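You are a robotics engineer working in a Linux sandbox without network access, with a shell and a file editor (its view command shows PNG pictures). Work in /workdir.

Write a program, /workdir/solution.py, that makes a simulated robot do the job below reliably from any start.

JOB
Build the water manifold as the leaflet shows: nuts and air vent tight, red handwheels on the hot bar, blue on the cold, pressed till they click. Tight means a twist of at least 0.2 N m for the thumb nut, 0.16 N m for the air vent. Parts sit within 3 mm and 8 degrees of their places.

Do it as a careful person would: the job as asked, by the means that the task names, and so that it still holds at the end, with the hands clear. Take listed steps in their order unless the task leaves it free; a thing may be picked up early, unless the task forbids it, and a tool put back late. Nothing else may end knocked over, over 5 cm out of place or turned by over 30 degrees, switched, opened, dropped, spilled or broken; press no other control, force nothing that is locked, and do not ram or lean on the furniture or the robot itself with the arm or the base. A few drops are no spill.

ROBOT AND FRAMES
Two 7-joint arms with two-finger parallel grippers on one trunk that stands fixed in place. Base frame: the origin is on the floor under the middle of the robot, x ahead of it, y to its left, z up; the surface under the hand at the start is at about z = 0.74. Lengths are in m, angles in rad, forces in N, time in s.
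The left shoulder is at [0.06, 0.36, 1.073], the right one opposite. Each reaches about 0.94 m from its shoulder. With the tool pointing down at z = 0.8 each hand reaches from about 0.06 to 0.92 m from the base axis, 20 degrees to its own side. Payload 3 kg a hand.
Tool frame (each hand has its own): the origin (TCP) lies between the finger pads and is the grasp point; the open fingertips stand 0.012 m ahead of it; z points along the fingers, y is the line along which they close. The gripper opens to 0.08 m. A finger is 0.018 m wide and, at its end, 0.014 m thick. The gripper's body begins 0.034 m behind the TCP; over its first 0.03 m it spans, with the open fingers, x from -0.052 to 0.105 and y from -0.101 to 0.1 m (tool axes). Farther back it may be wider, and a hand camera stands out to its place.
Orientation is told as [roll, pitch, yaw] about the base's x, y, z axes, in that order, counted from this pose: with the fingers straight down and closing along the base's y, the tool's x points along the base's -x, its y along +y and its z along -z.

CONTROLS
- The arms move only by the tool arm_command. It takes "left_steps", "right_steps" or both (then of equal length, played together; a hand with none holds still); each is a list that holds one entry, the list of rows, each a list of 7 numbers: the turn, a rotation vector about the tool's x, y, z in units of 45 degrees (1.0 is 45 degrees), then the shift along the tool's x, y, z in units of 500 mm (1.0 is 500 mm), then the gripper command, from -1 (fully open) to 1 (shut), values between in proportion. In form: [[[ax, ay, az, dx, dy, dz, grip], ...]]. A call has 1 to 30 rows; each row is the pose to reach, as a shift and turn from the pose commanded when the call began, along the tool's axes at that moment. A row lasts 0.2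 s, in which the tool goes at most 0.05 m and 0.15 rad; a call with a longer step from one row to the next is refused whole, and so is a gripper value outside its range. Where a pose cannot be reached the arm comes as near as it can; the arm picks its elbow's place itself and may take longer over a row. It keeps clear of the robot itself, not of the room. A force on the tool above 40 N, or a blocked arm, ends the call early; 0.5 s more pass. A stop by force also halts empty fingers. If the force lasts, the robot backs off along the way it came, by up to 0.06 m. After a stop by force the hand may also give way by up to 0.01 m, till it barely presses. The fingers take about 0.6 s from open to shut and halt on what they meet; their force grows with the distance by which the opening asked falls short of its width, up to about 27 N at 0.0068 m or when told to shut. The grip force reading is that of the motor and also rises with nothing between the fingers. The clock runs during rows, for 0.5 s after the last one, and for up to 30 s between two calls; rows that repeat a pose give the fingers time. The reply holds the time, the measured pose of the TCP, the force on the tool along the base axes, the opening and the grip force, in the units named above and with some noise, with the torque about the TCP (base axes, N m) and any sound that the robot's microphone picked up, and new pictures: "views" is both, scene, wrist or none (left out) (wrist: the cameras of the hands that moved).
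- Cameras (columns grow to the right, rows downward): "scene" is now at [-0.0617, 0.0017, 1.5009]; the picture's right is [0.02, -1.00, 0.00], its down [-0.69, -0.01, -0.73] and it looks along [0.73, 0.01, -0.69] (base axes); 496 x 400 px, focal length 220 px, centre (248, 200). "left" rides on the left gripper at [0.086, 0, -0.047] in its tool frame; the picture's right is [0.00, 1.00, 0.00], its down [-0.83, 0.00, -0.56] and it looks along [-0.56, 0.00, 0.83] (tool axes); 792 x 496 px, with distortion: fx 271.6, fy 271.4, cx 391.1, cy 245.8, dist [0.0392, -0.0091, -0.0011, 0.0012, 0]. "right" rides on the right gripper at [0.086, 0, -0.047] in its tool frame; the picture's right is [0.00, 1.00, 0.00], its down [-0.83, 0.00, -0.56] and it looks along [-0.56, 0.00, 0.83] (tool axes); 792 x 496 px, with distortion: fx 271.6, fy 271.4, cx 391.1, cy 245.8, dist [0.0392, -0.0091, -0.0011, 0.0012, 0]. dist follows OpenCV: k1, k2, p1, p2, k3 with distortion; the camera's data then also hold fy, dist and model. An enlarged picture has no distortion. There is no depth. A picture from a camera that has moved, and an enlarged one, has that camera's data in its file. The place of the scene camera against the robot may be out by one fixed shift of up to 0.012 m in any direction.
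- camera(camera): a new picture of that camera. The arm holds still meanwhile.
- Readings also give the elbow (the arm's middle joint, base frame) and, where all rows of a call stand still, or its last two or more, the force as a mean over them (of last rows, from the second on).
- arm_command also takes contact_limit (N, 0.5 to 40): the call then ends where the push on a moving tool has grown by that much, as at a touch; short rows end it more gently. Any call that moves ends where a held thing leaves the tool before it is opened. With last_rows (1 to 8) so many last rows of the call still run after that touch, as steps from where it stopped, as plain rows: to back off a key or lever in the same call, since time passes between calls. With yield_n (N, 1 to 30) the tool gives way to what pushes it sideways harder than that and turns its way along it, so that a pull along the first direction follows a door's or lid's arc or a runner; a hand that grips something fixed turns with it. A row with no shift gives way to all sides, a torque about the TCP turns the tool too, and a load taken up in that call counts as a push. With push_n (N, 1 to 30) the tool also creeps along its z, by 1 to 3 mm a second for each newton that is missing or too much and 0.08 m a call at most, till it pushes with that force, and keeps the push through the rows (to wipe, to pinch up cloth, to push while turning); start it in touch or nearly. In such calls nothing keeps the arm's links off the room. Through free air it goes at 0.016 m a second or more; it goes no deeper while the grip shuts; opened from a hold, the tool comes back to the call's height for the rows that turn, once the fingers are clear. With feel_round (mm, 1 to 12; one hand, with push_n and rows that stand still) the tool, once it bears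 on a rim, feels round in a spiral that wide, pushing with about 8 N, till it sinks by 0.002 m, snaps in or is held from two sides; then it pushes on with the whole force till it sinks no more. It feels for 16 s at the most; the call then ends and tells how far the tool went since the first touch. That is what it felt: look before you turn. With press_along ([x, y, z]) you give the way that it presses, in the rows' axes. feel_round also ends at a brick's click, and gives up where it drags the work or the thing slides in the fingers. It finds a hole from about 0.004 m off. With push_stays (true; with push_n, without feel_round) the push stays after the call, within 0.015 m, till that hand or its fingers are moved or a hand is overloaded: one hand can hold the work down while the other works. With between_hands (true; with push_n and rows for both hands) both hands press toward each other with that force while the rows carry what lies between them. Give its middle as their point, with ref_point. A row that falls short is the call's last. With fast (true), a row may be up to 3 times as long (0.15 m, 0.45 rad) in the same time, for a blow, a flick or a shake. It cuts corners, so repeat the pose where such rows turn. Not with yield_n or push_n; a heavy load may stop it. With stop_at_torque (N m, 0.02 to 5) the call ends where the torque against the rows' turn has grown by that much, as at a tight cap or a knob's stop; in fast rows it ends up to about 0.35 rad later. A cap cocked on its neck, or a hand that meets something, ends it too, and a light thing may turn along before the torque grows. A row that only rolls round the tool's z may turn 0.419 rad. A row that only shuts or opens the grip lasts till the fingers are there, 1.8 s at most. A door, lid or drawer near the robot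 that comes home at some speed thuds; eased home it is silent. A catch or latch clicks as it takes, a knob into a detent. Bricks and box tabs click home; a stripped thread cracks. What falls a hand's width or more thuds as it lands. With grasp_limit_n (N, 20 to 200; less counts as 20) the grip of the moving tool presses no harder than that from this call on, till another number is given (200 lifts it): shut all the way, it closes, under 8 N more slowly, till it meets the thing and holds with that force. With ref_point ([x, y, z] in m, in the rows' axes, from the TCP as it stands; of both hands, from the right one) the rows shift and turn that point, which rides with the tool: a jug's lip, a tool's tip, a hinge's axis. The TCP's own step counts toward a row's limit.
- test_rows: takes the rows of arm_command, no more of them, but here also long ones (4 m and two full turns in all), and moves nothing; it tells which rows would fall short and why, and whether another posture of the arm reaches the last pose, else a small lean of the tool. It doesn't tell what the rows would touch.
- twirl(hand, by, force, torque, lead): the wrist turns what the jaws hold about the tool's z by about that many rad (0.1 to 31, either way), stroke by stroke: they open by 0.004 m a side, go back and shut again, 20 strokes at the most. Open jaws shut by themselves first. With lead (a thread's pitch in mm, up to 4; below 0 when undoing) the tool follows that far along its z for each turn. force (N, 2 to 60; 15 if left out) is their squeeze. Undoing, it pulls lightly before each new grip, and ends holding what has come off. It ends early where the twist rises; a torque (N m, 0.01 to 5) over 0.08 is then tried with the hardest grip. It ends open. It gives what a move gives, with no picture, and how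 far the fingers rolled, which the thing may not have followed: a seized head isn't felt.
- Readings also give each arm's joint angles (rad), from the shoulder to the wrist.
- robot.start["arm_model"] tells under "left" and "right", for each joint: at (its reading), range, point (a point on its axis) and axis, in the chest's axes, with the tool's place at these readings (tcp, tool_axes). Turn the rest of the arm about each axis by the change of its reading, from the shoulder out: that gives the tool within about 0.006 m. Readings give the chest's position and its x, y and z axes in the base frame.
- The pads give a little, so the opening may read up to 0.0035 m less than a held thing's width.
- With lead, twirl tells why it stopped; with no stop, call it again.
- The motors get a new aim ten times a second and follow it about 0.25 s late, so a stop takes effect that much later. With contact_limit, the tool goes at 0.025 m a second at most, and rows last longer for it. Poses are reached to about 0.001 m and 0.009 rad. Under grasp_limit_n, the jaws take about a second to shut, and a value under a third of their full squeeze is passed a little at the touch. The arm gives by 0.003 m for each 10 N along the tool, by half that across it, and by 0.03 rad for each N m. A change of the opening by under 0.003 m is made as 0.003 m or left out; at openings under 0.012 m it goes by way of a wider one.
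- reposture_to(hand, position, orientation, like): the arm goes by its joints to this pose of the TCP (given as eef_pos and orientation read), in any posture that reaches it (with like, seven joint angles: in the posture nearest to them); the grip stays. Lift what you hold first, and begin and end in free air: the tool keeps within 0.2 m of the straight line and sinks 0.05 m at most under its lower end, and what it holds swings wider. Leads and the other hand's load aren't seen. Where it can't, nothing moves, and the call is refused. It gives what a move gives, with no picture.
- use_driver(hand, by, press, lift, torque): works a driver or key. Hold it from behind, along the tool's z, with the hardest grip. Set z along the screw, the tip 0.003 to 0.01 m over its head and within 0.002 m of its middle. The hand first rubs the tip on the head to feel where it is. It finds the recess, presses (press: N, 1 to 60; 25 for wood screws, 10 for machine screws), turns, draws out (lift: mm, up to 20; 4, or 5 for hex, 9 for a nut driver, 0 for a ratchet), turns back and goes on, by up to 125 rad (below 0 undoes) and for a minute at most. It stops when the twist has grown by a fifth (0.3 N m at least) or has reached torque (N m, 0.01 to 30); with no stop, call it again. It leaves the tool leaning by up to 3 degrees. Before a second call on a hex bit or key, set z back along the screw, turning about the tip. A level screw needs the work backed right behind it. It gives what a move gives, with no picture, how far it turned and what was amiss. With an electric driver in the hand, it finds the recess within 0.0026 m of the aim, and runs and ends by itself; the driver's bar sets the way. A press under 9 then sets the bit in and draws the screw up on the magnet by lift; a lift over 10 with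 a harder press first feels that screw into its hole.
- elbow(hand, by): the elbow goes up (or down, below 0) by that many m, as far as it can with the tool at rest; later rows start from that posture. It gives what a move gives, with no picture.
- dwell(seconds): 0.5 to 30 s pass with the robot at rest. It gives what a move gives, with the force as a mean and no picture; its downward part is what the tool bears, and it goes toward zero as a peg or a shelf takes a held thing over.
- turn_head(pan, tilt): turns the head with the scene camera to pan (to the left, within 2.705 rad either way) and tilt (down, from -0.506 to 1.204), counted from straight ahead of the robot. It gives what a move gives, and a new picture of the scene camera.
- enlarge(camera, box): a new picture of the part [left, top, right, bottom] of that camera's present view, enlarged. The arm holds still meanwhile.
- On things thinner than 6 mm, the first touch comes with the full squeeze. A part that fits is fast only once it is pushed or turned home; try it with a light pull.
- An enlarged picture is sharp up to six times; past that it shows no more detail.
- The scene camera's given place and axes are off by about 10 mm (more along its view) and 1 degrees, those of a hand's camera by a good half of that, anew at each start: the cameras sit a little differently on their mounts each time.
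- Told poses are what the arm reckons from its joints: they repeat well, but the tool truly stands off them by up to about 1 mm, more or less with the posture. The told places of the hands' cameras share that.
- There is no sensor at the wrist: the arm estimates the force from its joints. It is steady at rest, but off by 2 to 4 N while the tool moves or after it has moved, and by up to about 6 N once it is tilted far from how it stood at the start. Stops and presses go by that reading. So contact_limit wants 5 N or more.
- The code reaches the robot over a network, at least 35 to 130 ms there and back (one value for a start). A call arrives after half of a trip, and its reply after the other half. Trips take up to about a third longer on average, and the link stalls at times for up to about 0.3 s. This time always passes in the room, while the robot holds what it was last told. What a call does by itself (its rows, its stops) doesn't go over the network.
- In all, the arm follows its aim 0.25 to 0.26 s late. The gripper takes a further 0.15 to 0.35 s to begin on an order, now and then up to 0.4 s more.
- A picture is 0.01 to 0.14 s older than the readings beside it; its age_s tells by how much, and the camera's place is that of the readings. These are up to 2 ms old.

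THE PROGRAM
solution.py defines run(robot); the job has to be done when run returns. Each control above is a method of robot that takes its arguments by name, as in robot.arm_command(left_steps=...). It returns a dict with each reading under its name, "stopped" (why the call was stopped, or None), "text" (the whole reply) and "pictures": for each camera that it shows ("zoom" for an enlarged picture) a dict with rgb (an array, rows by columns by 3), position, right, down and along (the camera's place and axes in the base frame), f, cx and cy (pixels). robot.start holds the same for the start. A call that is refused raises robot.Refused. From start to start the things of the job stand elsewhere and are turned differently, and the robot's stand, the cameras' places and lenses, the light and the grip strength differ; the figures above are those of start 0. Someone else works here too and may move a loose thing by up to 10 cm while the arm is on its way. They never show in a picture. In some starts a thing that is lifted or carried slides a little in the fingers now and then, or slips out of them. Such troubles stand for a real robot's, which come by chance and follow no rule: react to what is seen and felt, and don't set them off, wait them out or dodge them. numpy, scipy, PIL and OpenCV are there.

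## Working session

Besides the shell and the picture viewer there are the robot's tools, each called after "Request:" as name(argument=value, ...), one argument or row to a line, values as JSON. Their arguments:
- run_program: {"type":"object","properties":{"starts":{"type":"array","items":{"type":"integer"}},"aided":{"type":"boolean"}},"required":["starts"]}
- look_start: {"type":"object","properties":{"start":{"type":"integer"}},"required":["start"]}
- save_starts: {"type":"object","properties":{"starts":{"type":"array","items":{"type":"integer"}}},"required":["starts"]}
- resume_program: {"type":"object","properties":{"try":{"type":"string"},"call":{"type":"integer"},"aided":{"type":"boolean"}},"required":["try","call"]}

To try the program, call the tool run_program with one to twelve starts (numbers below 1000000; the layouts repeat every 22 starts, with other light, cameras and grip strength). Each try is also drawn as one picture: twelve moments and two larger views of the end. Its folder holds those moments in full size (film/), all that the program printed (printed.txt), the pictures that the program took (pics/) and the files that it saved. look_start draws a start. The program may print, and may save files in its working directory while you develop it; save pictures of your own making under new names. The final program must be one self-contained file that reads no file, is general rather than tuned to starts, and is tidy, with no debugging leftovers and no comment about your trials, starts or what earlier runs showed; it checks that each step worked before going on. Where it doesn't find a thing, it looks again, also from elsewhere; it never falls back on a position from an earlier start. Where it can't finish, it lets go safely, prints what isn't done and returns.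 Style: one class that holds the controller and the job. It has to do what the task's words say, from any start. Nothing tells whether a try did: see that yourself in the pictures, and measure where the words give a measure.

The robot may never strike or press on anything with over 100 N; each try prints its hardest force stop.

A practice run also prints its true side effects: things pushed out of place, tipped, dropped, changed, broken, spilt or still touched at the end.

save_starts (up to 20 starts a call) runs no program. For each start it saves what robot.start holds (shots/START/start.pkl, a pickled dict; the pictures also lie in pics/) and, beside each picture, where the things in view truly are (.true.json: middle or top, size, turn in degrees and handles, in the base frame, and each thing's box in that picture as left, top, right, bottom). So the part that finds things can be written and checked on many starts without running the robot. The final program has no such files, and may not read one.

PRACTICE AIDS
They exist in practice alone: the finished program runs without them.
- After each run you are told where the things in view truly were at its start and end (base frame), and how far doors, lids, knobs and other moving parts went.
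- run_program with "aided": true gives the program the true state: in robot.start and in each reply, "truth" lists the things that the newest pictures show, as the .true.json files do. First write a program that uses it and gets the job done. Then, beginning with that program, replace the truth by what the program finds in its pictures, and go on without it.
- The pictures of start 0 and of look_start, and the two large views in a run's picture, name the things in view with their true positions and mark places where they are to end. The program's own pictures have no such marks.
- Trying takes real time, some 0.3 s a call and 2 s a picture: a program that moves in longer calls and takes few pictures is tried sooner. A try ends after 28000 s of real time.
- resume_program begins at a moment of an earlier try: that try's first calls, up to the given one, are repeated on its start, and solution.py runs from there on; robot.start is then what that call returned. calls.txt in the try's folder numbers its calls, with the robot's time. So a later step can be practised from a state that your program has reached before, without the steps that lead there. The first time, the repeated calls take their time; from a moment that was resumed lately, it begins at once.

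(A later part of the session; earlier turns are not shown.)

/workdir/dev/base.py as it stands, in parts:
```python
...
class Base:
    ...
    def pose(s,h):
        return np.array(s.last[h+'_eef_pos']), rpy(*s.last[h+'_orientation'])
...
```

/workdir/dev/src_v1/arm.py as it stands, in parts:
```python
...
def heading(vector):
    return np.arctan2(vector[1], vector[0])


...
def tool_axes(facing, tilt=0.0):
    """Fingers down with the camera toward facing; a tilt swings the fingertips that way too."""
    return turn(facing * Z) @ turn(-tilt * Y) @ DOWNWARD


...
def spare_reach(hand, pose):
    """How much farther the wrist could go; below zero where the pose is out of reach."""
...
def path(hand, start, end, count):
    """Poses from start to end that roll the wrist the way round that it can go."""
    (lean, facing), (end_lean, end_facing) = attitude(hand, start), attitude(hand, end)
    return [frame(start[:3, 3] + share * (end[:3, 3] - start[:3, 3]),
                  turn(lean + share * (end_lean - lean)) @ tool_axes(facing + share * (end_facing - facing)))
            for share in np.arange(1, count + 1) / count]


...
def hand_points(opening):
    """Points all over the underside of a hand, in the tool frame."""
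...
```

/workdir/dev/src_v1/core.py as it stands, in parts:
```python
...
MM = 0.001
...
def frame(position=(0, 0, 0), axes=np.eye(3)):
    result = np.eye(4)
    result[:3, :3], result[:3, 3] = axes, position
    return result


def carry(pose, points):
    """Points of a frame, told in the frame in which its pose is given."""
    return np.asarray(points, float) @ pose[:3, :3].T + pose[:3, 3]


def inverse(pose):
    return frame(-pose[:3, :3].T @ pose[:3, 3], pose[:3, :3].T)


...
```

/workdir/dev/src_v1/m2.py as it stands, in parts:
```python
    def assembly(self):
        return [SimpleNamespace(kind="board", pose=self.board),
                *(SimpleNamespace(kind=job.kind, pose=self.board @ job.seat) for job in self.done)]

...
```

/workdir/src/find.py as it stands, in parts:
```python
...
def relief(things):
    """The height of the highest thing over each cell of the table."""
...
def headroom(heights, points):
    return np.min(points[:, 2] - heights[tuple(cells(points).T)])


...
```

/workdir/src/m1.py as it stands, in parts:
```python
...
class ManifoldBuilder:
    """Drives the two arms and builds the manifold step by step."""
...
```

```bash
cd /workdir; cat src/m1.py src/m2.py
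```

```text
# ---------------------------------------------------------------- the job

TRAVEL = 0.90
ROWS_PER_CALL = 24

# Where the TCP goes on each kind of part (mm), the width held there, and the opening to come down with.
GRIPS = {"hot bar": ((20.5, 0, 22), 32, 54), "cold bar": ((20.5, 0, 22), 32, 54), "clamp": ((0, 0, 15.5), 24, 42),
         "nut": ((0, 0, 14.5), 27, 42), "vent": ((0, 0, 32), 28, 44), "insert": ((0, 0, 27.5), 22.6, 35),
         "red wheel": ((0, 0, 15), 33, 47), "blue wheel": ((0, 0, 15), 33, 47)}
# How far over its seat a part meets what takes it, and how far over it rests once it has entered (mm).
ENTRY = {"hot bar": (18, 2), "cold bar": (18, 2), "clamp": (36, 2), "nut": (18, 10), "vent": (12, 8),
         "insert": (14, 12), "red wheel": (11, 5), "blue wheel": (11, 5)}
THREADS = {"nut": (1.25, 0.3), "vent": (1.25, 0.26)}
TILTS = (0, 0.15, 0.3, 0.4, 0.5, 0.6, 0.7)
SEAT_TILTS = {"hot bar": TILTS[:2], "cold bar": TILTS[:2], "clamp": TILTS[:3], "nut": TILTS[:1], "vent": TILTS[:1],
              "insert": TILTS[:6], "red wheel": TILTS[:6], "blue wheel": TILTS[:6]}


def task(name, kind, seat, host, host_height=0, angle=0.0):
    """A part's place on the board (mm), and the feature there that takes it."""
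    return SimpleNamespace(name=name, kind=kind, seat=frame(np.multiply(seat, MM), turn(angle * Z)), host=host,
                           host_pose=frame(np.array([*seat[:2], host_height]) * MM * (host != "board")))


STUDS = {"left": -105, "right": 105}
PORTS = [(bar, colour, place, x, y) for bar, colour, y in (("hot", "red", 50), ("cold", "blue", -50))
         for place, x in (("left", -60), ("middle", 0), ("right", 60))]
TASKS = [task("hot bar", "hot bar", (0, 50, 24), "board"), task("cold bar", "cold bar", (0, -50, 24), "board"),
         *(task(f"{side} clamp", "clamp", (x, 0, 48), "stud", angle=np.pi / 2) for side, x in STUDS.items()),
         *(task(f"{side} nut", "nut", (x, 0, 66), "stud") for side, x in STUDS.items()),
         task("air vent", "vent", (150, 50, 56), "nipple"),
         *(task(f"{place} {bar} insert", "insert", (x, y, 56), "port") for bar, _, place, x, y in PORTS),
         *(task(f"{place} {colour} handwheel", f"{colour} wheel", (x, y, 87.5), "insert", 56)
           for _, colour, place, x, y in PORTS)]


class ManifoldBuilder:
    """Drives the two arms and builds the manifold step by step."""

    def __init__(self, robot):
        self.robot = robot
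        self.state = dict(robot.start)
        self.opening = {hand: min(robot.start[f"{hand}_width"], FULL_OPENING) for hand in SIDE}
        self.mount = {hand: MOUNT for hand in SIDE}
        self.pictures, self.white = {}, {}
        self.level = {hand: 0.0 for hand in SIDE}
        self.held = {hand: None for hand in SIDE}
        self.board = None
        self.loose = []
        self.done = []
        self.clicked = False

    # ------------------------------------------------------------ moving

    def call(self, control, **arguments):
        reply = getattr(self.robot, control)(**arguments)
        self.state.update(reply)
        self.clicked |= "snap" in reply["text"]
        return reply

    def tool(self, hand):
        """A hand's pose, with heights set right by where that hand has found the table."""
        axes = Rotation.from_euler("xyz", self.state[f"{hand}_orientation"]).as_matrix() @ np.diag([-1, 1, -1])
        return frame(self.state[f"{hand}_eef_pos"] - self.level[hand] * Z, axes)

    def width(self, hand):
        return self.state[f"{hand}_width"]

    def play(self, paths, **options):
        """Runs the hands through equally long lists of poses; tells whether nothing stopped them."""
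        starts = {hand: self.tool(hand) for hand in paths}
        for first in range(0, max(map(len, paths.values())), ROWS_PER_CALL):
            parts = {hand: poses[first:first + ROWS_PER_CALL] for hand, poses in paths.items()}
            steps = {f"{hand}_steps": [[row(starts[hand], pose, self.opening[hand]) for pose in poses]]
                     for hand, poses in parts.items()}
            if self.call("arm_command", **steps, **options)["stopped"]:
                return False
            starts = {hand: poses[-1] for hand, poses in parts.items()}
        return True

    def move(self, hand, *stations, step=0.04, rest=1, **options):
        poses = [self.tool(hand)]
        for station in stations:
            poses += path(hand, poses[-1], station, row_count(hand, poses[-1], station, step))
        return self.play({hand: poses[1:] + poses[-1:] * rest}, **options)

    def move_both(self, targets, step=0.04, **options):
        count = max(row_count(hand, self.tool(hand), pose, step) for hand, pose in targets.items())
        return self.play({hand: path(hand, self.tool(hand), pose, count) + [pose]
                          for hand, pose in targets.items()}, **options)

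    def travel(self, hand, target, height=TRAVEL, **options):
        """Goes to a pose over the top of everything on the table."""
        here = self.tool(hand)
        stations = [at_height(pose, height) for pose in (here, target) if pose[2, 3] < height - 0.005]
        if not self.move(hand, *stations, target, **options):
            raise RuntimeError(f"the {hand} hand was stopped on its way ({self.state['stopped']})")

    def set_jaws(self, hand, opening, **options):
        self.opening[hand] = opening
        self.play({hand: [self.tool(hand)] * 3}, **options)

    def park(self, hand):
        here = self.tool(hand)
        if SIDE[hand] * here[1, 3] < 0.45 or here[2, 3] < 0.97:
            facing = np.clip(SIDE[hand] * attitude(hand, here)[1], 0.3, 3.2)
            self.travel(hand, frame((0.56, 0.5 * SIDE[hand], 1.0), tool_axes(SIDE[hand] * facing)))

    def take_turn(self, hand):
        """Makes room for this hand."""
        self.park("left" if hand == "right" else "right")

    # ------------------------------------------------------------ seeing

    def look(self, hand, points=None):
        """A view from a hand's camera, enlarged to the given points."""
        if points is None:
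            picture = self.pictures[hand] = self.call("camera", camera=hand)["pictures"][hand]
        else:
            whole = self.pictures[hand]
            size = whole["rgb"].shape[1::-1]
            lens = np.array([[whole["f"], 0, whole["cx"]], [0, whole["f"], whole["cy"]], [0, 0, 1]])
            pixels = project(SimpleNamespace(camera=self.tool(hand) @ self.mount[hand], lens=lens), points)
            low, high = pixels.min(0).clip(0, size), pixels.max(0).clip(0, size)
            half = np.multiply(size, np.clip(np.max((high - low + 16) / size), 1 / 6, 1) / 2)
            middle = np.clip((low + high) / 2, half, size - half)
            box = [int(round(value)) for value in (*middle - half, *middle + half)]
            picture = self.call("enlarge", camera=hand, box=box)["pictures"]["zoom"]
        axes = Rotation.from_matrix(np.c_[picture["right"], picture["down"], picture["along"]]).as_matrix()
        tool = frame(self.tool(hand)[:3, 3], axes @ MOUNT[:3, :3].T)
        view = make_view(picture, tool @ self.mount[hand])
        view.hand, view.blockers = tool, [(fingers_shape(self.width(hand)), tool, 2 * MM)]
        if self.held[hand]:
            view.blockers.append((SHAPES[self.held[hand].kind], tool @ self.held[hand].pose, MM))
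        if points is None:
            self.white[hand] = table_tint(view)
        view.white = self.white[hand]
        return view

    def sight_board(self, hand):
        for x, y in ((0.75, 0.06), (0.72, -0.06), (0.72, 0.2)):
            pose = viewpoint(np.array([x, y, TABLE]), 0.33, np.pi, 0.0, 0.45)
            self.travel(hand, within_reach(hand, pose))
            board = board_from_labels(self.look(hand))
            if board is not None:
                return board
        raise RuntimeError("the mounting board is not to be seen")

    def calibrate(self, hand):
        """Finds how a camera sits on its hand, by looking at the board's labels from all round."""
        self.take_turn(hand)
        for _ in range(3):
            board, views = self.sight_board(hand), []
            labels = carry(board, block((-100, 100), (-80, 80), (12, 13)) * MM)
            for facing, tilt, distance, slant in ((4.0, 0, 0.22, 0.35), (3.1, -0.3, 0.25, 0.7), (3.1, 0, 0.2, 0.2),
                                                  (2.3, 0, 0.22, 0.35), (1.6, 0, 0.25, 0.3), (0.7, 0, 0.23, 0.2),
                                                  (0.0, 0.1, 0.2, 0.0), (0.0, 0.5, 0.3, 0.0), (-0.4, 0.5, 0.2, -0.1)):
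                pose = viewpoint(board[:3, 3] + 0.012 * Z, distance, SIDE[hand] * facing, tilt, slant)
                self.travel(hand, within_reach(hand, at_height(pose, max(pose[2, 3], TRAVEL))), rest=2)
                views.append(self.look(hand, labels))
            mount, board, misfit = solve_mount(views, board)
            if misfit < 0.3:
                self.mount[hand] = mount
                self.level[hand] += board[2, 3] - TABLE
                self.board = at_height(board, TABLE)
                return
        raise RuntimeError(f"the {hand} camera could not be calibrated")

    def overview(self, hand, y, x=0.75):
        """A view straight down on the part of the table round this place."""
        self.take_turn(hand)
        if not self.held[hand]:
            self.opening[hand] = FULL_OPENING
        middle = np.array([x, y, TABLE])
        self.travel(hand, within_reach(hand, viewpoint(middle, 0.37, 0.0, 0.4)))
        return self.look(hand, middle + oblong((-0.23, 0.23), (-0.3, 0.3), 0))

    def assembly(self):
        return [SimpleNamespace(kind="board", pose=self.board),
                *(SimpleNamespace(kind=job.kind, pose=self.board @ job.seat) for job in self.done)]

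    def survey(self, hand, y=None):
        """Finds anew the loose things on a hand's side of the table."""
        y = {"left": 0.37, "right": -0.28}[hand] if y is None else y
        view = self.overview(hand, y)
        wanted = {kind: count - sum(job.kind == kind for job in self.done) for kind, count in STOCK.items()}
        found = spot_things(view, wanted, self.assembly())
        for thing in self.loose:
            elsewhere = abs(thing.pose[1, 3] - y) > 0.25 and all(gap(thing, other) > 0.02 for other in found)
            if elsewhere and sum(other.kind == thing.kind for other in found) < wanted[thing.kind]:
                found.append(thing)
        self.loose = found

    def inspect(self, hand, kind, pose, tool, blockers=(), doubt=2 * MM):
        """Looks straight down on a thing, with the hand turned as in the given tool pose."""
        corners = carry(pose, SHAPES[kind].corners)
        top = np.r_[corners.mean(0)[:2], corners[:, 2].max()]
        lean, facing = attitude(hand, tool)
        distance = max(0.15, 0.7 * np.ptp(SHAPES[kind].corners[:, 0]))
        spot = viewpoint(top, distance, facing, lean @ turn(facing * Z) @ -Y, 0.05 if kind in ROUND else 0.45)
        self.travel(hand, within_reach(hand, at_height(spot, max(spot[2, 3], TRAVEL))))
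        return self.measure(hand, kind, pose, blockers, doubt)

    def measure(self, hand, kind, pose, blockers=(), doubt=2 * MM):
        """The pose of a thing that should stand about here, or None if the camera doesn't show it."""
        corners = carry(pose, SHAPES[kind].corners)
        view = self.look(hand, np.vstack([corners + 3 * doubt * way for way in (X, -X, Y, -Y)]))
        pose, support = settle(view, kind, pose, doubt, blockers)
        return pose if support > 0.45 else None

    def find_board(self, hand):
        view = self.overview(hand, self.board[1, 3], 0.72)
        blockers = [(SHAPES[job.kind], job.seat) for job in self.done]
        trials = [settle(view, "board", pose, blockers=[(body, pose @ seat, MM) for body, seat in blockers])
                  for pose in [self.board, *candidates(view, "board", [])]]
        pose, support = max(trials, key=lambda trial: trial[1])
        log("board", pose[:3, 3], heading(pose[:3, 0]), [round(float(t[1]), 2) for t in trials])
        if support < 0.5:
            raise RuntimeError("the mounting board is not to be seen")
        self.board = at_height(pose, TABLE)

    # ------------------------------------------------------------ planning

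    def grasps(self, hand, kind, pose, tilt, heights):
        """Tool poses with this tilt that hold a part there, in reach and clear of other things; the best first."""
        point, _, opening = GRIPS[kind]
        point, points = carry(pose, np.multiply(point, MM)), hand_points(opening * MM)
        if kind in ROUND:
            facings = bearing(hand, point) + SIDE[hand] * np.arange(-0.3, 5, 0.3)
        else:
            facings = heading(pose[:3, 0]) + np.array([0, np.pi])
        options = []
        for facing in facings:
            axes = tool_axes(facing, tilt)
            tool = frame(point - 0.008 * np.sin(tilt) * turn(facing * Z) @ X, axes)
            room = headroom(heights, carry(tool, points))
            if spare_reach(hand, tool) > 0 and room > MM:
                aside = min(headroom(heights, carry(tool, points) + 4 * MM * way) for way in (X, -X, Y, -Y))
                roll = SIDE[hand] * (attitude(hand, tool)[1] - bearing(hand, point))
                options.append((abs(roll - 0.3) + 10 * (aside < MM), tool))
        return [tool for _, tool in sorted(options, key=lambda option: option[0])]

    def route(self, thing, goal, tilts, heights):
        """A hand that can take a thing to the goal, with its poses at both ends; None if neither can."""
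        around = relief(self.assembly() + [other for other in self.loose if other is not thing])
        for tilt, hand in itertools.product(tilts, sorted(SIDE, key=lambda hand: -SIDE[hand] * thing.pose[1, 3])):
            for start in self.grasps(hand, thing.kind, thing.pose, tilt, around)[:2]:
                for end in self.grasps(hand, thing.kind, goal, tilt, heights):
                    if not thing.kind.endswith("bar") or (end @ inverse(start) @ thing.pose)[:3, 0] @ goal[:3, 0] > 0:
                        return SimpleNamespace(thing=thing, hand=hand, start=start, end=end)
        return None

    def free_spots(self, kind, heights, near):
        """Poses on the table with room for a part, nearest first."""
        places = [np.array([x, y, TABLE]) for x in np.arange(0.6, 0.84, 0.02) for y in np.arange(-0.4, 0.5, 0.02)]
        low, high = SHAPES[kind].corners.min(0) - 0.02, SHAPES[kind].corners.max(0) + 0.02
        ground = np.array([(x, y, 0) for x in np.arange(low[0], high[0], 0.006) for y in np.arange(low[1], high[1], 0.006)])
        for place in sorted(places, key=lambda place: np.linalg.norm(place - near)):
            for angle in (0,) if kind in ROUND else (0, np.pi / 2, np.pi, -np.pi / 2):
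                spot = frame(place, turn(angle * Z))
                area = carry(spot, ground)
                if headroom(heights, area) > -MM and 0.55 < area[:, 0].min() and area[:, 0].max() < 0.96:
                    yield spot

    def plan(self, job):
        """The route of a part to its seat, or else to a spot on the table from which there is one."""
        seat, heights = self.board @ job.seat, relief(self.assembly() + self.loose)
        things = sorted((thing for thing in self.loose if thing.kind == job.kind),
                        key=lambda thing: np.linalg.norm(thing.pose[:2, 3] - (0.06, thing.pose[1, 3].clip(-0.36, 0.36))))
        if not things:
            raise RuntimeError(f"no {job.kind} is to be seen")
        for thing in things:
            route = self.route(thing, seat, SEAT_TILTS[job.kind], heights)
            if route:
                return route, None
        for thing in things:
            for spot in itertools.islice(self.free_spots(job.kind, heights, (seat + thing.pose)[:3, 3] / 2), 150):
                if self.route(SimpleNamespace(kind=job.kind, pose=spot), seat, SEAT_TILTS[job.kind], heights):
                    route = self.route(thing, spot, TILTS, heights)
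                    if route:
                        return route, spot
        raise RuntimeError(f"no hand can bring a {job.kind} to its place")
```

```bash
cd /workdir; cat src/m3.py src/m4.py src/debug.py dev/d_all.py dev/lib.py dev/lg.sh; ls runs; ls runs/020_start0 | head -50
```

```text
    # ------------------------------------------------------------ handling

    def pick(self, route):
        hand, thing = route.hand, route.thing
        _, width, opening = GRIPS[thing.kind]
        self.take_turn(hand)
        self.opening[hand] = FULL_OPENING
        pose = self.inspect(hand, thing.kind, thing.pose, route.start)
        if pose is None:
            raise RuntimeError(f"the {thing.kind} is not where it was")
        pose = at_height(pose, thing.pose[2, 3])
        grasp = pose @ inverse(thing.pose) @ route.start
        self.opening[hand] = opening * MM
        self.travel(hand, raised(grasp, 0.035))
        if self.measure(hand, thing.kind, pose) is None:
            raise RuntimeError(f"the {thing.kind} has been moved")
        if not self.move(hand, grasp, step=0.005, contact_limit=10):
            raise RuntimeError(f"the fingers met something on the way down to the {thing.kind}")
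        self.set_jaws(hand, 0.0)
        if not -5 * MM < self.width(hand) - width * MM < 2 * MM:
            raise RuntimeError(f"the {thing.kind} is not between the fingers")
        hold = inverse(self.tool(hand)) @ pose
        hold[1, 3] = 0
        self.held[hand] = SimpleNamespace(kind=thing.kind, pose=hold)
        self.loose = [other for other in self.loose if other is not thing]
        self.check_hold(hand)
        self.lift(hand)

    def lift(self, hand):
        here = self.tool(hand)
        if not self.move(hand, raised(here, 0.02), step=0.007, rest=0):
            raise RuntimeError(f"the {hand} hand was stopped while lifting ({self.state['stopped']})")
        self.travel(hand, at_height(here, max(TRAVEL, here[2, 3] + 0.02)))

    def check_hold(self, hand):
        """Looks where the part now sits between the fingers."""
        kind, hold = self.held[hand].kind, self.held[hand].pose
        view = self.look(hand, carry(self.tool(hand) @ hold, 1.3 * SHAPES[kind].corners))
        view.blockers.pop()
        pose, support = fit([view], SHAPES[kind], view.hand @ hold, [1.5 * MM, 0.3 * MM, MM, 0, 0.02, 0],
                            pivot=view.hand)
        seen = inverse(view.hand) @ pose
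        log("hold", kind, ((seen - hold)[:3, 3] * 1e3).round(2), Rotation.from_matrix((seen @ inverse(hold))[:3, :3]).as_rotvec()[1].round(3), round(float(support), 2))
        shift, ray = (seen - hold)[:3, 3], unit(hold[:3, 3] - self.mount[hand][:3, 3])
        if support < 0.45:
            raise RuntimeError(f"the {kind} is not seen between the fingers")
        if np.linalg.norm(np.cross(shift, ray)) > MM or abs(shift @ ray) > 3 * MM:
            self.held[hand].pose = seen

    def aim(self, hand, goal, planned):
        """The tool pose, turned about as planned, that puts the held part at the goal."""
        held = self.held[hand]
        angle = heading(planned[:3, 1]) - heading((goal @ inverse(held.pose))[:3, 1])
        if held.kind not in ROUND:
            angle = np.pi * np.round(angle / np.pi)
        return goal @ frame(axes=turn(angle * Z)) @ inverse(held.pose)

    def line_up(self, hand, target):
        for _ in range(3):
            if np.linalg.norm((self.tool(hand) - target)[:2, 3]) > 0.4 * MM:
                self.move(hand, target)

    def lower(self, hand, target, limit=10):
        """Comes down till something bears the load; gives the height left over the target."""
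        self.move(hand, raised(target, -0.004), step=0.002, rest=0, contact_limit=limit)
        return self.tool(hand)[2, 3] - target[2, 3]

    def release(self, hand):
        self.set_jaws(hand, GRIPS[self.held[hand].kind][2] * MM)
        self.held[hand] = None
        self.lift(hand)

    def set_down(self, hand, spot, planned):
        kind = self.held[hand].kind
        self.travel(hand, raised(self.aim(hand, spot, planned), 0.02))
        self.check_hold(hand)
        self.lower(hand, self.aim(hand, spot, planned), 6)
        self.release(hand)
        self.loose.append(SimpleNamespace(kind=kind, pose=spot))

    def draw_board_near(self):
        """Draws the board by its studs to where both hands reach all over it."""
        studs = {hand: carry(self.board, (x * MM, 0, 0.075)) for hand, x in STUDS.items()}
        if max(stud[0] for stud in studs.values()) < 0.715:
            return
        hooks = {}
        for hand, stud in studs.items():
            axes = tool_axes(SIDE[hand] * np.pi / 2)
            leaning = (frame(stud, turn(-lean * Y) @ axes) for lean in (0, 0.1, 0.2, 0.3, 0.4))
            hooks[hand] = next(pose for pose in leaning if spare_reach(hand, pose) > 0.005)
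            self.opening[hand] = 0.03
        self.move_both({hand: at_height(pose, TRAVEL) for hand, pose in hooks.items()})
        if self.move_both(hooks, step=0.005, contact_limit=10):
            drawn = {hand: frame((0.70 - 0.011, *pose[1:3, 3]), pose[:3, :3]) for hand, pose in hooks.items()}
            self.move_both(drawn, step=0.006)
            self.move_both({hand: frame(0.008 * X) @ self.tool(hand) for hand in SIDE})
        self.move_both({hand: at_height(self.tool(hand), TRAVEL) for hand in SIDE})

    # ------------------------------------------------------------ fitting

    def fetch(self, job):
        """Takes up a part for this task in a grip that suits its seat."""
        self.survey("left" if job.kind in ("hot bar", "clamp", "insert") else "right")
        for _ in range(3):
            route, spot = self.plan(job)
            log("route", job.name, route.hand, route.thing.pose[:3, 3], attitude(route.hand, route.start), attitude(route.hand, route.end), None if spot is None else spot[:3, 3])
            self.pick(route)
            if spot is None:
                return route
            self.set_down(route.hand, spot, route.end)
        raise RuntimeError(f"the {job.kind} could not be brought within reach")

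    def bring(self, job, route):
        """Holds the part just over its seat; gives the tool pose at which it would be home."""
        hand, host = route.hand, self.board @ job.host_pose
        blockers = [(SHAPES[thing.kind], thing.pose, MM) for thing in self.assembly()[1:]]
        if job.host == "board":
            self.travel(hand, raised(route.end, 0.042))
            seen = self.measure(hand, "board", host, blockers)
        else:
            seen = self.inspect(hand, job.host, host, route.end)
        if seen is None:
            raise RuntimeError(f"the {job.host} is not where it was")
        goal = at_height(seen, host[2, 3]) @ inverse(job.host_pose) @ job.seat
        self.travel(hand, raised(self.aim(hand, goal, route.end), ENTRY[job.kind][0] * MM + 0.008))
        self.check_hold(hand)
        home = self.aim(hand, goal, route.end)
        self.line_up(hand, raised(home, ENTRY[job.kind][0] * MM + 0.005))
        return home

    def push(self, hand, home, force, until=lambda: False):
        """Pushes straight down in short steps, each of which takes out the arm's sideways give."""
        for _ in range(24):
            if until() or self.state[f"{hand}_force"][2] > force or self.tool(hand)[2, 3] < home[2, 3] - 3 * MM:
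                break
            self.move(hand, at_height(home, self.tool(hand)[2, 3] - 2.5 * MM), step=1.3 * MM, rest=0)
        return self.tool(hand)[2, 3] - home[2, 3]

    def ease_off(self, hand):
        """Takes the load off a hand that is pressing down."""
        self.move(hand, raised(self.tool(hand), max(self.state[f"{hand}_force"][2], 0) * 0.5 * MM), step=0.004)

    def enter(self, job, hand, home):
        """Lowers the held part until it has entered what takes it; gives the height left."""
        allowed = ENTRY[job.kind][1] * MM
        left = self.lower(hand, home)
        if left > allowed:
            left = self.push(hand, home, 12, lambda: self.tool(hand)[2, 3] - home[2, 3] < allowed)
        log("left", job.name, round(left * 1e3, 1))
        if left > allowed:
            raise RuntimeError(f"the {job.kind} does not go in")
        return left

    def screw_tight(self, hand, kind, home, left):
        lead, torque = THREADS[kind]
        for by in (31, 31, 31, 12, 12):
            reply = self.call("twirl", hand=hand, by=by, force=28, torque=torque, lead=lead)
            self.opening[hand] = self.width(hand)
            left -= reply["fingers rolled"] / (2 * np.pi) * lead * MM
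            if "rose to the torque" in reply["text"]:
                break
            self.move(hand, frame(home[:3, 3] + max(left, 0) * Z, self.tool(hand)[:3, :3]))
        self.call("twirl", hand=hand, by=1.5, force=28, torque=torque, lead=lead)
        self.unwind(hand)

    def unwind(self, hand):
        """Rolls the wrist back from the end of its range."""
        way = -SIDE[hand] * np.sign(self.state[f"{hand}_joint angles"][6] + np.pi / 4)
        here = self.tool(hand)
        self.play({hand: [frame(here[:3, 3], turn(way * 0.12 * k * Z) @ here[:3, :3]) for k in range(1, 8)]})

    def press_home(self, hand, top, opening):
        """Presses with the fingertips on a face that is home at the given point; gives the height left."""
        facing = attitude(hand, self.tool(hand))[1]
        home = frame(top + 0.012 * Z, tool_axes(facing))
        if spare_reach(hand, home) < 0:
            hand = "left" if hand == "right" else "right"
            home = frame(home[:3, 3], tool_axes(bearing(hand, top) + 0.3 * SIDE[hand]))
            self.take_turn(hand)
        self.opening[hand] = opening
        self.travel(hand, raised(home, 0.03), height=home[2, 3] + 0.03)
        self.line_up(hand, raised(home, 0.02))
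        self.lower(hand, home, 6)
        left = self.push(hand, home, 30, lambda: self.clicked)
        self.lift(hand)
        return left

    def install(self, job):
        route = self.fetch(job)
        hand, home = route.hand, self.bring(job, route)
        goal = (home @ self.held[hand].pose)[:3, 3]
        self.clicked = False
        left = self.enter(job, hand, home)
        if job.kind in THREADS:
            self.screw_tight(hand, job.kind, home, left)
        elif job.kind == "insert":
            self.push(hand, home, 13, lambda: self.tool(hand)[2, 3] - home[2, 3] < 9 * MM)
        elif job.kind in ROUND:
            self.push(hand, home, 20, lambda: self.clicked)
        self.ease_off(hand)
        self.release(hand)
        if job.kind == "insert":
            log("pressed", job.name, round(1e3 * self.press_home(hand, goal + 0.0257 * Z, 0.012), 1))
        elif job.kind.endswith("wheel") and not self.clicked:
            log("pressed", job.name, round(1e3 * self.press_home(hand, goal + 0.017 * Z, 0.0), 1), self.clicked)
        self.done.append(job)

    def recover(self):
        """Gets both hands up and empty after a step has gone wrong."""
        for hand in SIDE:
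            held = self.held[hand]
            if held and self.width(hand) < (GRIPS[held.kind][1] - 6) * MM:
                self.held[hand] = held = None
            if not held:
                self.set_jaws(hand, np.clip(self.width(hand) + 0.008, 0.03, FULL_OPENING))
            self.lift(hand)
            if held:
                self.put_aside(hand)
        self.find_board("right")

    def put_aside(self, hand):
        held, tool = self.held[hand], self.tool(hand)
        heights, tilt = relief(self.assembly() + self.loose), np.linalg.norm(attitude(hand, tool)[0])
        for spot in self.free_spots(held.kind, heights, np.array([0.68, 0.3 * SIDE[hand], TABLE])):
            for planned in self.grasps(hand, held.kind, spot, tilt, heights):
                if planned[:3, 1] @ self.aim(hand, spot, planned)[:3, 1] > 0.9:
                    return self.set_down(hand, spot, planned)
        raise RuntimeError(f"there is no room to put the {held.kind} down")

    def attempt(self, job):
        for _ in range(5):
            try:
                return self.install(job)
            except RuntimeError as trouble:
                print(f"{job.name}: {trouble}")
                self.recover()
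        raise RuntimeError(f"the {job.name} could not be fitted")

    def prepare(self):
        for hand in SIDE:
            self.calibrate(hand)
        self.draw_board_near()
        self.find_board("right")
        self.survey("right")

    def build(self):
        if self.board is None:
            self.prepare()
        for job in TASKS[len(self.done):]:
            self.attempt(job)
        for hand in SIDE:
            self.park(hand)


def run(robot):
    ManifoldBuilder(robot).build()
import pickle, base64, traceback, functools
np.set_printoptions(precision=4, suppress=True, linewidth=200)
LOG = open('log.txt', 'w'); CALLS = [0]; PICS = [0]
KEEP = ('opening', 'mount', 'white', 'level', 'board', 'loose', 'done')
def log(*a):
    print(f'[{CALLS[0]}]', *a, file=LOG, flush=True)
_call = ManifoldBuilder.call
def call(self, control, **k):
    r = _call(self, control, **k); CALLS[0] += 1
    h = k.get('hand') or ('left' if 'left_steps' in k else 'right')
    if control not in ('camera', 'enlarge'):
        o = {a: b for a, b in k.items() if not a.endswith('_steps')}
        extra = [l for l in r['text'].splitlines() if not l.startswith(('left_', 'right_', 'time_s', 'chest', 'head', 'left joints', 'right joints'))]
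        log(control, h, o, 'pos', self.tool(h)[:3, 3], 'w', r[h + '_width'], 'g', r[h + '_grip_force'], 'F', r[h + '_force'], 'T', r[h + '_ft_torque'], '|', ' '.join(extra))
    elif 'truth' in r: log('   truth', [(t['name'], t['centre'], t['yaw'], t['tilt']) for t in r['truth'] if np.linalg.norm(np.subtract(t['centre'], self.tool(k['camera'])[:3, 3])) < 0.035])
    return r
ManifoldBuilder.call = call
def snap(self, name):
    pickle.dump(dict({k: getattr(self, k) for k in KEEP}, calls=CALLS[0], held=self.held, pictures={h: dict(f=p['f'], cx=p['cx'], cy=p['cy']) for h, p in self.pictures.items()}), open(f'state_{CALLS[0]:04d}_{name}.pkl', 'wb'))
def begin(robot):
    b = ManifoldBuilder(robot)
    if STATE:
        b.__dict__.update(pickle.loads(base64.b64decode(STATE))); CALLS[0] = b.calls
        b.done = [j for j in TASKS if j.name in [d.name for d in b.done]]
        for p in b.pictures.values(): p['rgb'] = np.zeros((496, 792, 3), np.uint8)
    return b
def keep(view, name):
    d = {k: v for k, v in vars(view).items() if k not in ('tint', 'blockers', 'rgb')}
    d['png'] = cv2.imencode('.png', view.rgb)[1]
    pickle.dump(d, open(f'view_{name}.pkl', 'wb'))
_settle = settle; QUIET = [0]
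def settle(view, kind, pose, *a, **k):
    p, s = _settle(view, kind, pose, *a, **k)
    if not QUIET[0]: log('  settle', kind, p[:3, 3], 'd', ((p - pose)[:3, 3] * 1e3).round(2), 'yaw', round(heading(p[:3, 0]), 4), 'sup', round(float(s), 2))
    return p, s
_fit = fit
def fit(views, body, pose, slack, blockers=(), pivot=None):
    p, s = _fit(views, body, pose, slack, blockers, pivot)
    if not QUIET[0]:
        im = views[0].rgb.copy()
        for q in project(views[0], outline(views[0], body, p, blockers)[0][::4]): cv2.circle(im, tuple((q * 8).astype(int)), 6, (0, 255, 0), -1, cv2.LINE_AA, 3)
        PICS[0] += 1; cv2.imwrite(f'fit_{CALLS[0]:04d}_{PICS[0]}.jpg', im[..., ::-1])
    return p, s
_spot = spot_things
def spot_things(view, wanted, known):
    QUIET[0] = 1; f = _spot(view, wanted, known); QUIET[0] = 0
    keep(view, f'{CALLS[0]:04d}')
    log('  spotted', [(t.kind, *t.pose[:2, 3].round(3).tolist()) for t in f]); return f
_attempt = ManifoldBuilder.attempt
def attempt(self, job):
    snap(self, job.name.replace(' ', '_')); log('=====', job.name); return _attempt(self, job)
ManifoldBuilder.attempt = attempt
_rec = ManifoldBuilder.recover
def recover(self):
    import sys; log('TROUBLE', sys.exc_info()[1]); snap(self, 'trouble'); return _rec(self)
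ManifoldBuilder.recover = recover
def run(robot):
    b = begin(robot)
    try:
        b.build()
    except Exception:
        snap(b, 'crash'); print(traceback.format_exc()[-700:])
    print('done', len(b.done))
import sys,pickle,time; sys.path.insert(0,'/workdir/dev')
exec(''.join(open(f'/workdir/src/{n}.py').read() for n in('core','arm','find')))
from sheet import sheet
def mkview(pic,pos,mount=MOUNT):
    axes=Rotation.from_matrix(np.c_[pic['right'],pic['down'],pic['along']]).as_matrix()
    H=frame(pos,axes@MOUNT[:3,:3].T); v=make_view(pic,H@mount); v.hand=H; v.white=table_tint(v); return v
def draw(view,pts,col=(0,255,0),im=None):
    im=view.rgb.copy() if im is None else im
    for p in project(view,pts): cv2.circle(im,tuple((p*8).astype(int)),5,col,-1,cv2.LINE_AA,3)
    return im
def loadview(f):
    d=pickle.load(open(f,'rb')); rgb=cv2.imdecode(d.pop('png'),1)
    v=make_view(dict(rgb=rgb,f=1,cx=0,cy=0),d['camera']); vars(v).update(d); return v
#!/bin/bash
# lg.sh RUN FROM TO
awk -v a=${2:-0} -v b=${3:-99999} '{n=substr($1,2,length($1)-2)+0; if(n>=a&&n<=b) print}' runs/$1*/log.txt | sed -e 's/arm_command/ac/' -e 's/ {}//' -e 's/ T \[[^]]*\]//' -e 's/ | *$//' | cut -c1-${W:-250}
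003_start0
004_start2
005_start2
006_start2
007_start2
008_start13
008_start17
008_start18
008_start5
009_start18
010_start0
010_start18
010_start2
010_start5
011_start2
012_start2
013_start2
014_start2
015_start2
016_start2
017_start2
018_start2
019_start2
020_start0
020_start18
020_start5
calls.txt
film
film.png
fit_0050_1.jpg
fit_0050_2.jpg
fit_0050_3.jpg
fit_0050_4.jpg
fit_0058_5.jpg
fit_0060_6.jpg
fit_0063_7.jpg
fit_0067_8.jpg
fit_0069_9.jpg
fit_0088_10.jpg
fit_0088_11.jpg
fit_0088_12.jpg
fit_0088_13.jpg
fit_0098_14.jpg
fit_0098_15.jpg
fit_0098_16.jpg
fit_0098_17.jpg
fit_0108_18.jpg
fit_0108_19.jpg
fit_0108_20.jpg
fit_0108_21.jpg
fit_0118_22.jpg
fit_0118_23.jpg
fit_0118_24.jpg
fit_0118_25.jpg
fit_0128_26.jpg
fit_0128_27.jpg
fit_0128_28.jpg
fit_0128_29.jpg
log.txt
pics
printed.txt
solution.py
state_0052_hot_bar.pkl
state_0077_cold_bar.pkl
state_0080_trouble.pkl
state_0090_trouble.pkl
state_0100_trouble.pkl
state_0110_trouble.pkl
state_0120_trouble.pkl
state_0128_crash.pkl
view_0052.pkl
view_0055.pkl
view_0080.pkl
view_0090.pkl
view_0100.pkl
view_0110.pkl
```

```bash
cd /workdir; ls shots | head -30; ls shots/0 shots/0/pics; python3 - <<'E'
import json,glob
for s in range(22):
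    fs=glob.glob(f'shots/{s}/**/*.true.json',recursive=True)
    d={}
    for f in fs:
        j=json.load(open(f))
        for t in (j if isinstance(j,list) else j.get('things',j)):
            d[t['name']]=t
    if s==0: print(list(d), list(d.values())[0])
E
```

```text
0
1
10
11
12
13
14
15
16
17
18
19
2
20
21
22
23
3
4
5
6
7
8
9
shots/0:
pics
start.pkl

shots/0/pics:
000_left.json
000_left.png
000_left.true.json
000_right.json
000_right.png
000_right.true.json
000_scene.json
000_scene.png
000_scene.true.json
['manifold mounting board', 'hot manifold bar', 'valve insert', 'cold manifold bar', 'clamp bar', 'red handwheel', 'blue handwheel'] {'name': 'manifold mounting board', 'centre': [0.727, 0.059, 0.782], 'size': [0.34, 0.184, 0.083], 'yaw': -87.0, 'tilt': 0, 'foot_top_z': [0.74, 0.823], 'box': [88, 200, 377, 326]}
```

View /workdir/runs/020_start0/film.png

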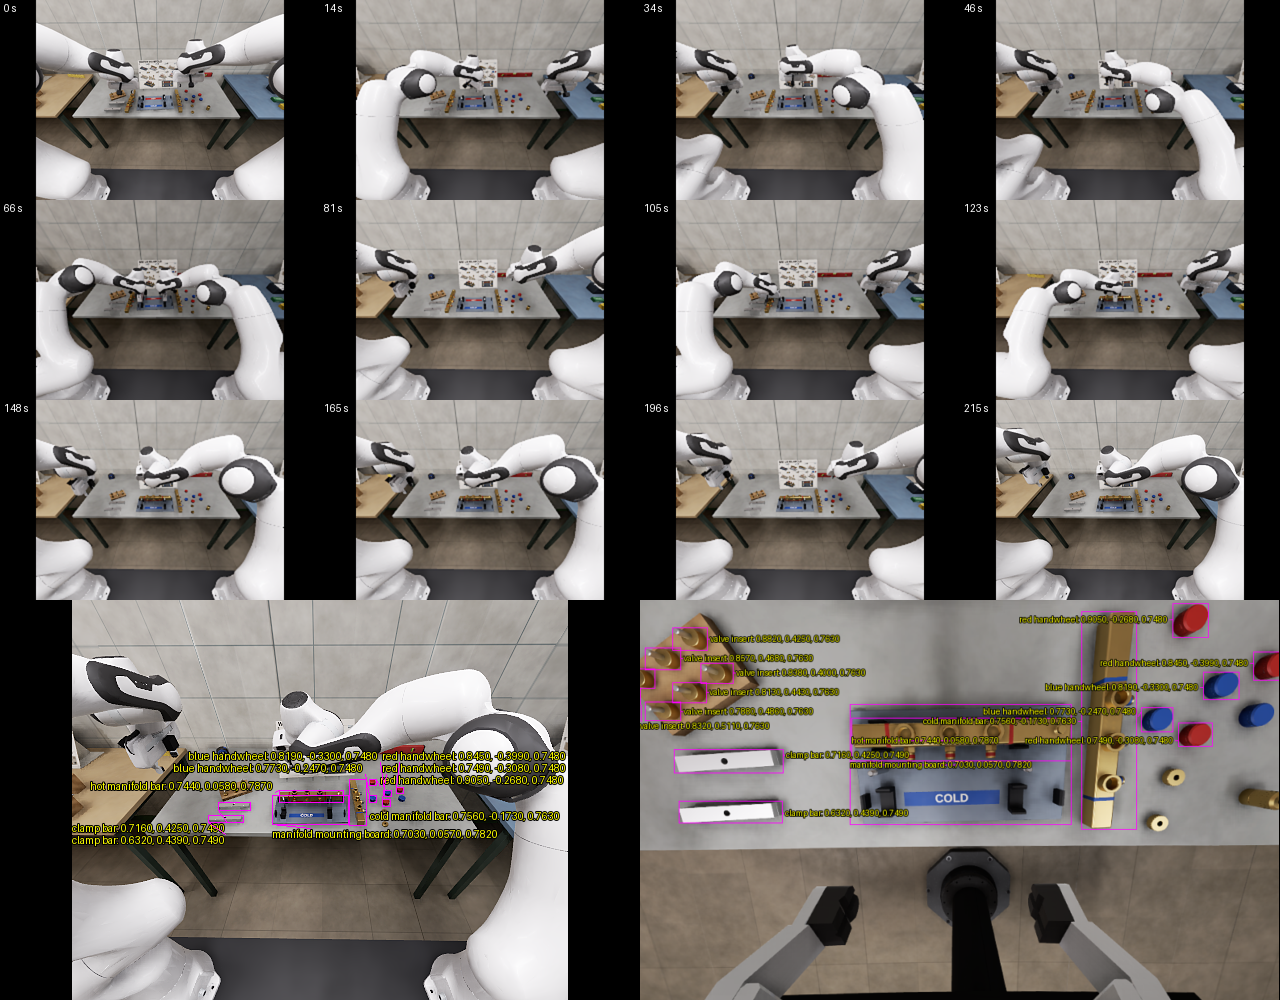

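```bash
cd /workdir; cat > dev/full.py <<'E'
import sys,pickle,time,glob,json; sys.path.insert(0,'/workdir/dev')
exec(''.join(open(f).read() for f in ['/workdir/src/core.py','/workdir/src/arm.py','/workdir/src/find.py',*sorted(glob.glob('/workdir/src/m[0-9].py'))]))
np.set_printoptions(precision=4, suppress=True, linewidth=200)
def log(*a): pass
def load(f):
    b=ManifoldBuilder.__new__(ManifoldBuilder); b.__dict__.update(pickle.load(open(f,'rb'))); return b
E
python3 - <<'E'
exec(open('/workdir/dev/full.py').read())
for s in (0,5):
    b=load(sorted(glob.glob(f'runs/020_start{s}/state_*trouble.pkl'))[0])
    t=[t for t in b.loose if t.kind=='cold bar'][0]
    print(t.pose[:3,3],heading(t.pose[:3,0]), 'in board frame',(inverse(b.board)@t.pose)[:3,3])
    h=relief(b.assembly()+[o for o in b.loose if o is not t])
    for op in (54,48,44,42):
      for z in (22,28,31):
        pt=carry(t.pose,np.array([20.5,0,z])*MM)
        print(op,z,[(round(spare_reach('right',frame(pt,tool_axes(f))),3),round(headroom(h,carry(frame(pt,tool_axes(f)),hand_points(op*MM)))*1e3,1)) for f in heading(t.pose[:3,0])+np.array([0,np.pi])])
for s in range(22):
    d=[]
    for f in glob.glob(f'shots/{s}/pics/*.true.json'):
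        for t in json.load(open(f)):
            if not any(t['name']==o['name'] and t['centre']==o['centre'] for o in d): d.append(t)
    g=lambda n:[(*t['centre'][:2],t['yaw']) for t in d if t['name']==n]
    print(s,len(d),g('manifold mounting board'),g('hot manifold bar'),g('cold manifold bar'),set(t['name'] for t in d)-{'manifold mounting board', 'hot manifold bar', 'valve insert', 'cold manifold bar', 'clamp bar', 'red handwheel', 'blue handwheel'})
E
```

```text
[ 0.7395 -0.164   0.7398] 0.042639885646039245 in board frame [ 0.2384  0.0309 -0.0002]
54 22 [(np.float64(0.064), np.float64(-12.2)), (np.float64(0.064), np.float64(-12.2))]
54 28 [(np.float64(0.065), np.float64(-6.2)), (np.float64(0.065), np.float64(-6.2))]
54 31 [(np.float64(0.066), np.float64(-3.2)), (np.float64(0.066), np.float64(-3.2))]
48 22 [(np.float64(0.064), np.float64(-12.2)), (np.float64(0.064), np.float64(-12.2))]
48 28 [(np.float64(0.065), np.float64(-6.2)), (np.float64(0.065), np.float64(-6.2))]
48 31 [(np.float64(0.066), np.float64(-3.2)), (np.float64(0.066), np.float64(-3.2))]
44 22 [(np.float64(0.064), np.float64(-12.2)), (np.float64(0.064), np.float64(-12.2))]
44 28 [(np.float64(0.065), np.float64(-6.2)), (np.float64(0.065), np.float64(-6.2))]
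44 31 [(np.float64(0.066), np.float64(-3.2)), (np.float64(0.066), np.float64(-3.2))]
42 22 [(np.float64(0.064), np.float64(-12.2)), (np.float64(0.064), np.float64(-12.2))]
42 28 [(np.float64(0.065), np.float64(-6.2)), (np.float64(0.065), np.float64(-6.2))]
42 31 [(np.float64(0.066), np.float64(-3.2)), (np.float64(0.066), np.float64(-3.2))]
[ 0.7149 -0.1552  0.7399] -0.07427336021564075 in board frame [ 0.2317  0.0082 -0.0001]
54 22 [(np.float64(0.086), np.float64(-12.1)), (np.float64(0.086), np.float64(-12.1))]
54 28 [(np.float64(0.087), np.float64(-6.1)), (np.float64(0.087), np.float64(-6.1))]
54 31 [(np.float64(0.087), np.float64(-3.1)), (np.float64(0.087), np.float64(-3.1))]
48 22 [(np.float64(0.086), np.float64(-12.1)), (np.float64(0.086), np.float64(-12.1))]
48 28 [(np.float64(0.087), np.float64(-6.1)), (np.float64(0.087), np.float64(-6.1))]
48 31 [(np.float64(0.087), np.float64(-3.1)), (np.float64(0.087), np.float64(-3.1))]
44 22 [(np.float64(0.086), np.float64(-12.1)), (np.float64(0.086), np.float64(-12.1))]
44 28 [(np.float64(0.087), np.float64(-6.1)), (np.float64(0.087), np.float64(-6.1))]
44 31 [(np.float64(0.087), np.float64(-3.1)), (np.float64(0.087), np.float64(-3.1))]
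42 22 [(np.float64(0.086), np.float64(-12.1)), (np.float64(0.086), np.float64(-12.1))]
42 28 [(np.float64(0.087), np.float64(-6.1)), (np.float64(0.087), np.float64(-6.1))]
42 31 [(np.float64(0.087), np.float64(-3.1)), (np.float64(0.087), np.float64(-3.1))]Traceback (most recent call last):
  File "<stdin>", line 15, in <module>
  File "<stdin>", line 15, in <genexpr>
TypeError: string indices must be integers, not 'str'
```

```bash
cd /workdir; python3 - <<'E'
exec(open('/workdir/dev/full.py').read())
for s in (0,5):
    b=load(sorted(glob.glob(f'runs/020_start{s}/state_*trouble.pkl'))[0])
    print([(t.kind,t.pose[:3,3].round(3).tolist()) for t in b.loose])
j=json.load(open('shots/0/pics/000_scene.true.json')); print(type(j), list(j)[:5])
E
grep spotted runs/020_start0/log.txt | cut -c1-700
```

```text
[('cold bar', [0.739, -0.164, 0.74]), ('red wheel', [0.75, -0.308, 0.74]), ('red wheel', [0.846, -0.399, 0.74]), ('red wheel', [0.906, -0.267, 0.74]), ('blue wheel', [0.82, -0.33, 0.74]), ('blue wheel', [0.774, -0.247, 0.74]), ('blue wheel', [0.778, -0.393, 0.74]), ('vent', [0.649, -0.423, 0.74]), ('nut', [0.683, -0.288, 0.74]), ('nut', [0.607, -0.276, 0.74]), ('holder', [0.834, 0.456, 0.74]), ('clamp', [0.715, 0.426, 0.74]), ('clamp', [0.631, 0.439, 0.74]), ('insert', [0.881, 0.426, 0.743]), ('insert', [0.838, 0.4, 0.743]), ('insert', [0.856, 0.469, 0.743]), ('insert', [0.812, 0.443, 0.743]), ('insert', [0.831, 0.512, 0.743]), ('insert', [0.787, 0.487, 0.743])]
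[('cold bar', [0.715, -0.155, 0.74]), ('red wheel', [0.717, -0.31, 0.74]), ('red wheel', [0.918, -0.276, 0.74]), ('red wheel', [0.908, -0.343, 0.74]), ('blue wheel', [0.845, -0.313, 0.74]), ('blue wheel', [0.788, -0.24, 0.74]), ('blue wheel', [0.772, -0.419, 0.74]), ('vent', [0.621, -0.27, 0.74]), ('nut', [0.695, -0.245, 0.74]), ('nut', [0.657, -0.357, 0.74]), ('holder', [0.839, 0.445, 0.74]), ('clamp', [0.71, 0.422, 0.74]), ('clamp', [0.649, 0.443, 0.74]), ('insert', [0.838, 0.388, 0.742]), ('insert', [0.793, 0.411, 0.742]), ('insert', [0.861, 0.433, 0.742]), ('insert', [0.816, 0.456, 0.742]), ('insert', [0.884, 0.477, 0.742]), ('insert', [0.839, 0.5, 0.742])]
<class 'dict'> ['time_s', 'things']
[52]   spotted [('cold bar', 0.74, -0.164), ('red wheel', 0.75, -0.308), ('red wheel', 0.846, -0.399), ('red wheel', 0.906, -0.267), ('blue wheel', 0.82, -0.33), ('blue wheel', 0.774, -0.247), ('blue wheel', 0.778, -0.393), ('vent', 0.649, -0.423), ('nut', 0.683, -0.288), ('nut', 0.607, -0.276)]
[55]   spotted [('hot bar', 0.732, 0.301), ('holder', 0.834, 0.456), ('clamp', 0.715, 0.426), ('clamp', 0.631, 0.439), ('insert', 0.881, 0.426), ('insert', 0.838, 0.4), ('insert', 0.856, 0.469), ('insert', 0.812, 0.443), ('insert', 0.831, 0.512), ('insert', 0.787, 0.487)]
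[80]   spotted [('cold bar', 0.739, -0.164), ('red wheel', 0.75, -0.308), ('red wheel', 0.846, -0.399), ('red wheel', 0.906, -0.267), ('blue wheel', 0.82, -0.33), ('blue wheel', 0.774, -0.247), ('blue wheel', 0.778, -0.393), ('vent', 0.649, -0.423), ('nut', 0.683, -0.288), ('nut', 0.607, -0.276)]
[90]   spotted [('cold bar', 0.74, -0.164), ('red wheel', 0.75, -0.308), ('red wheel', 0.846, -0.399), ('red wheel', 0.906, -0.268), ('blue wheel', 0.82, -0.33), ('blue wheel', 0.774, -0.247), ('blue wheel', 0.778, -0.393), ('vent', 0.649, -0.423), ('nut', 0.684, -0.288), ('nut', 0.607, -0.276)]
[100]   spotted [('cold bar', 0.739, -0.164), ('red wheel', 0.75, -0.308), ('red wheel', 0.846, -0.399), ('red wheel', 0.906, -0.268), ('blue wheel', 0.82, -0.33), ('blue wheel', 0.774, -0.247), ('blue wheel', 0.777, -0.394), ('vent', 0.649, -0.423), ('nut', 0.683, -0.288), ('nut', 0.607, -0.276)]
[110]   spotted [('cold bar', 0.739, -0.164), ('red wheel', 0.75, -0.308), ('red wheel', 0.846, -0.399), ('red wheel', 0.906, -0.267), ('blue wheel', 0.82, -0.33), ('blue wheel', 0.774, -0.247), ('blue wheel', 0.778, -0.393), ('vent', 0.649, -0.423), ('nut', 0.683, -0.288), ('nut', 0.607, -0.276)]
[120]   spotted [('cold bar', 0.739, -0.164), ('red wheel', 0.75, -0.308), ('red wheel', 0.846, -0.399), ('red wheel', 0.906, -0.268), ('blue wheel', 0.82, -0.33), ('blue wheel', 0.774, -0.247), ('blue wheel', 0.777, -0.393), ('vent', 0.649, -0.423), ('nut', 0.683, -0.288), ('nut', 0.607, -0.276)]
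```

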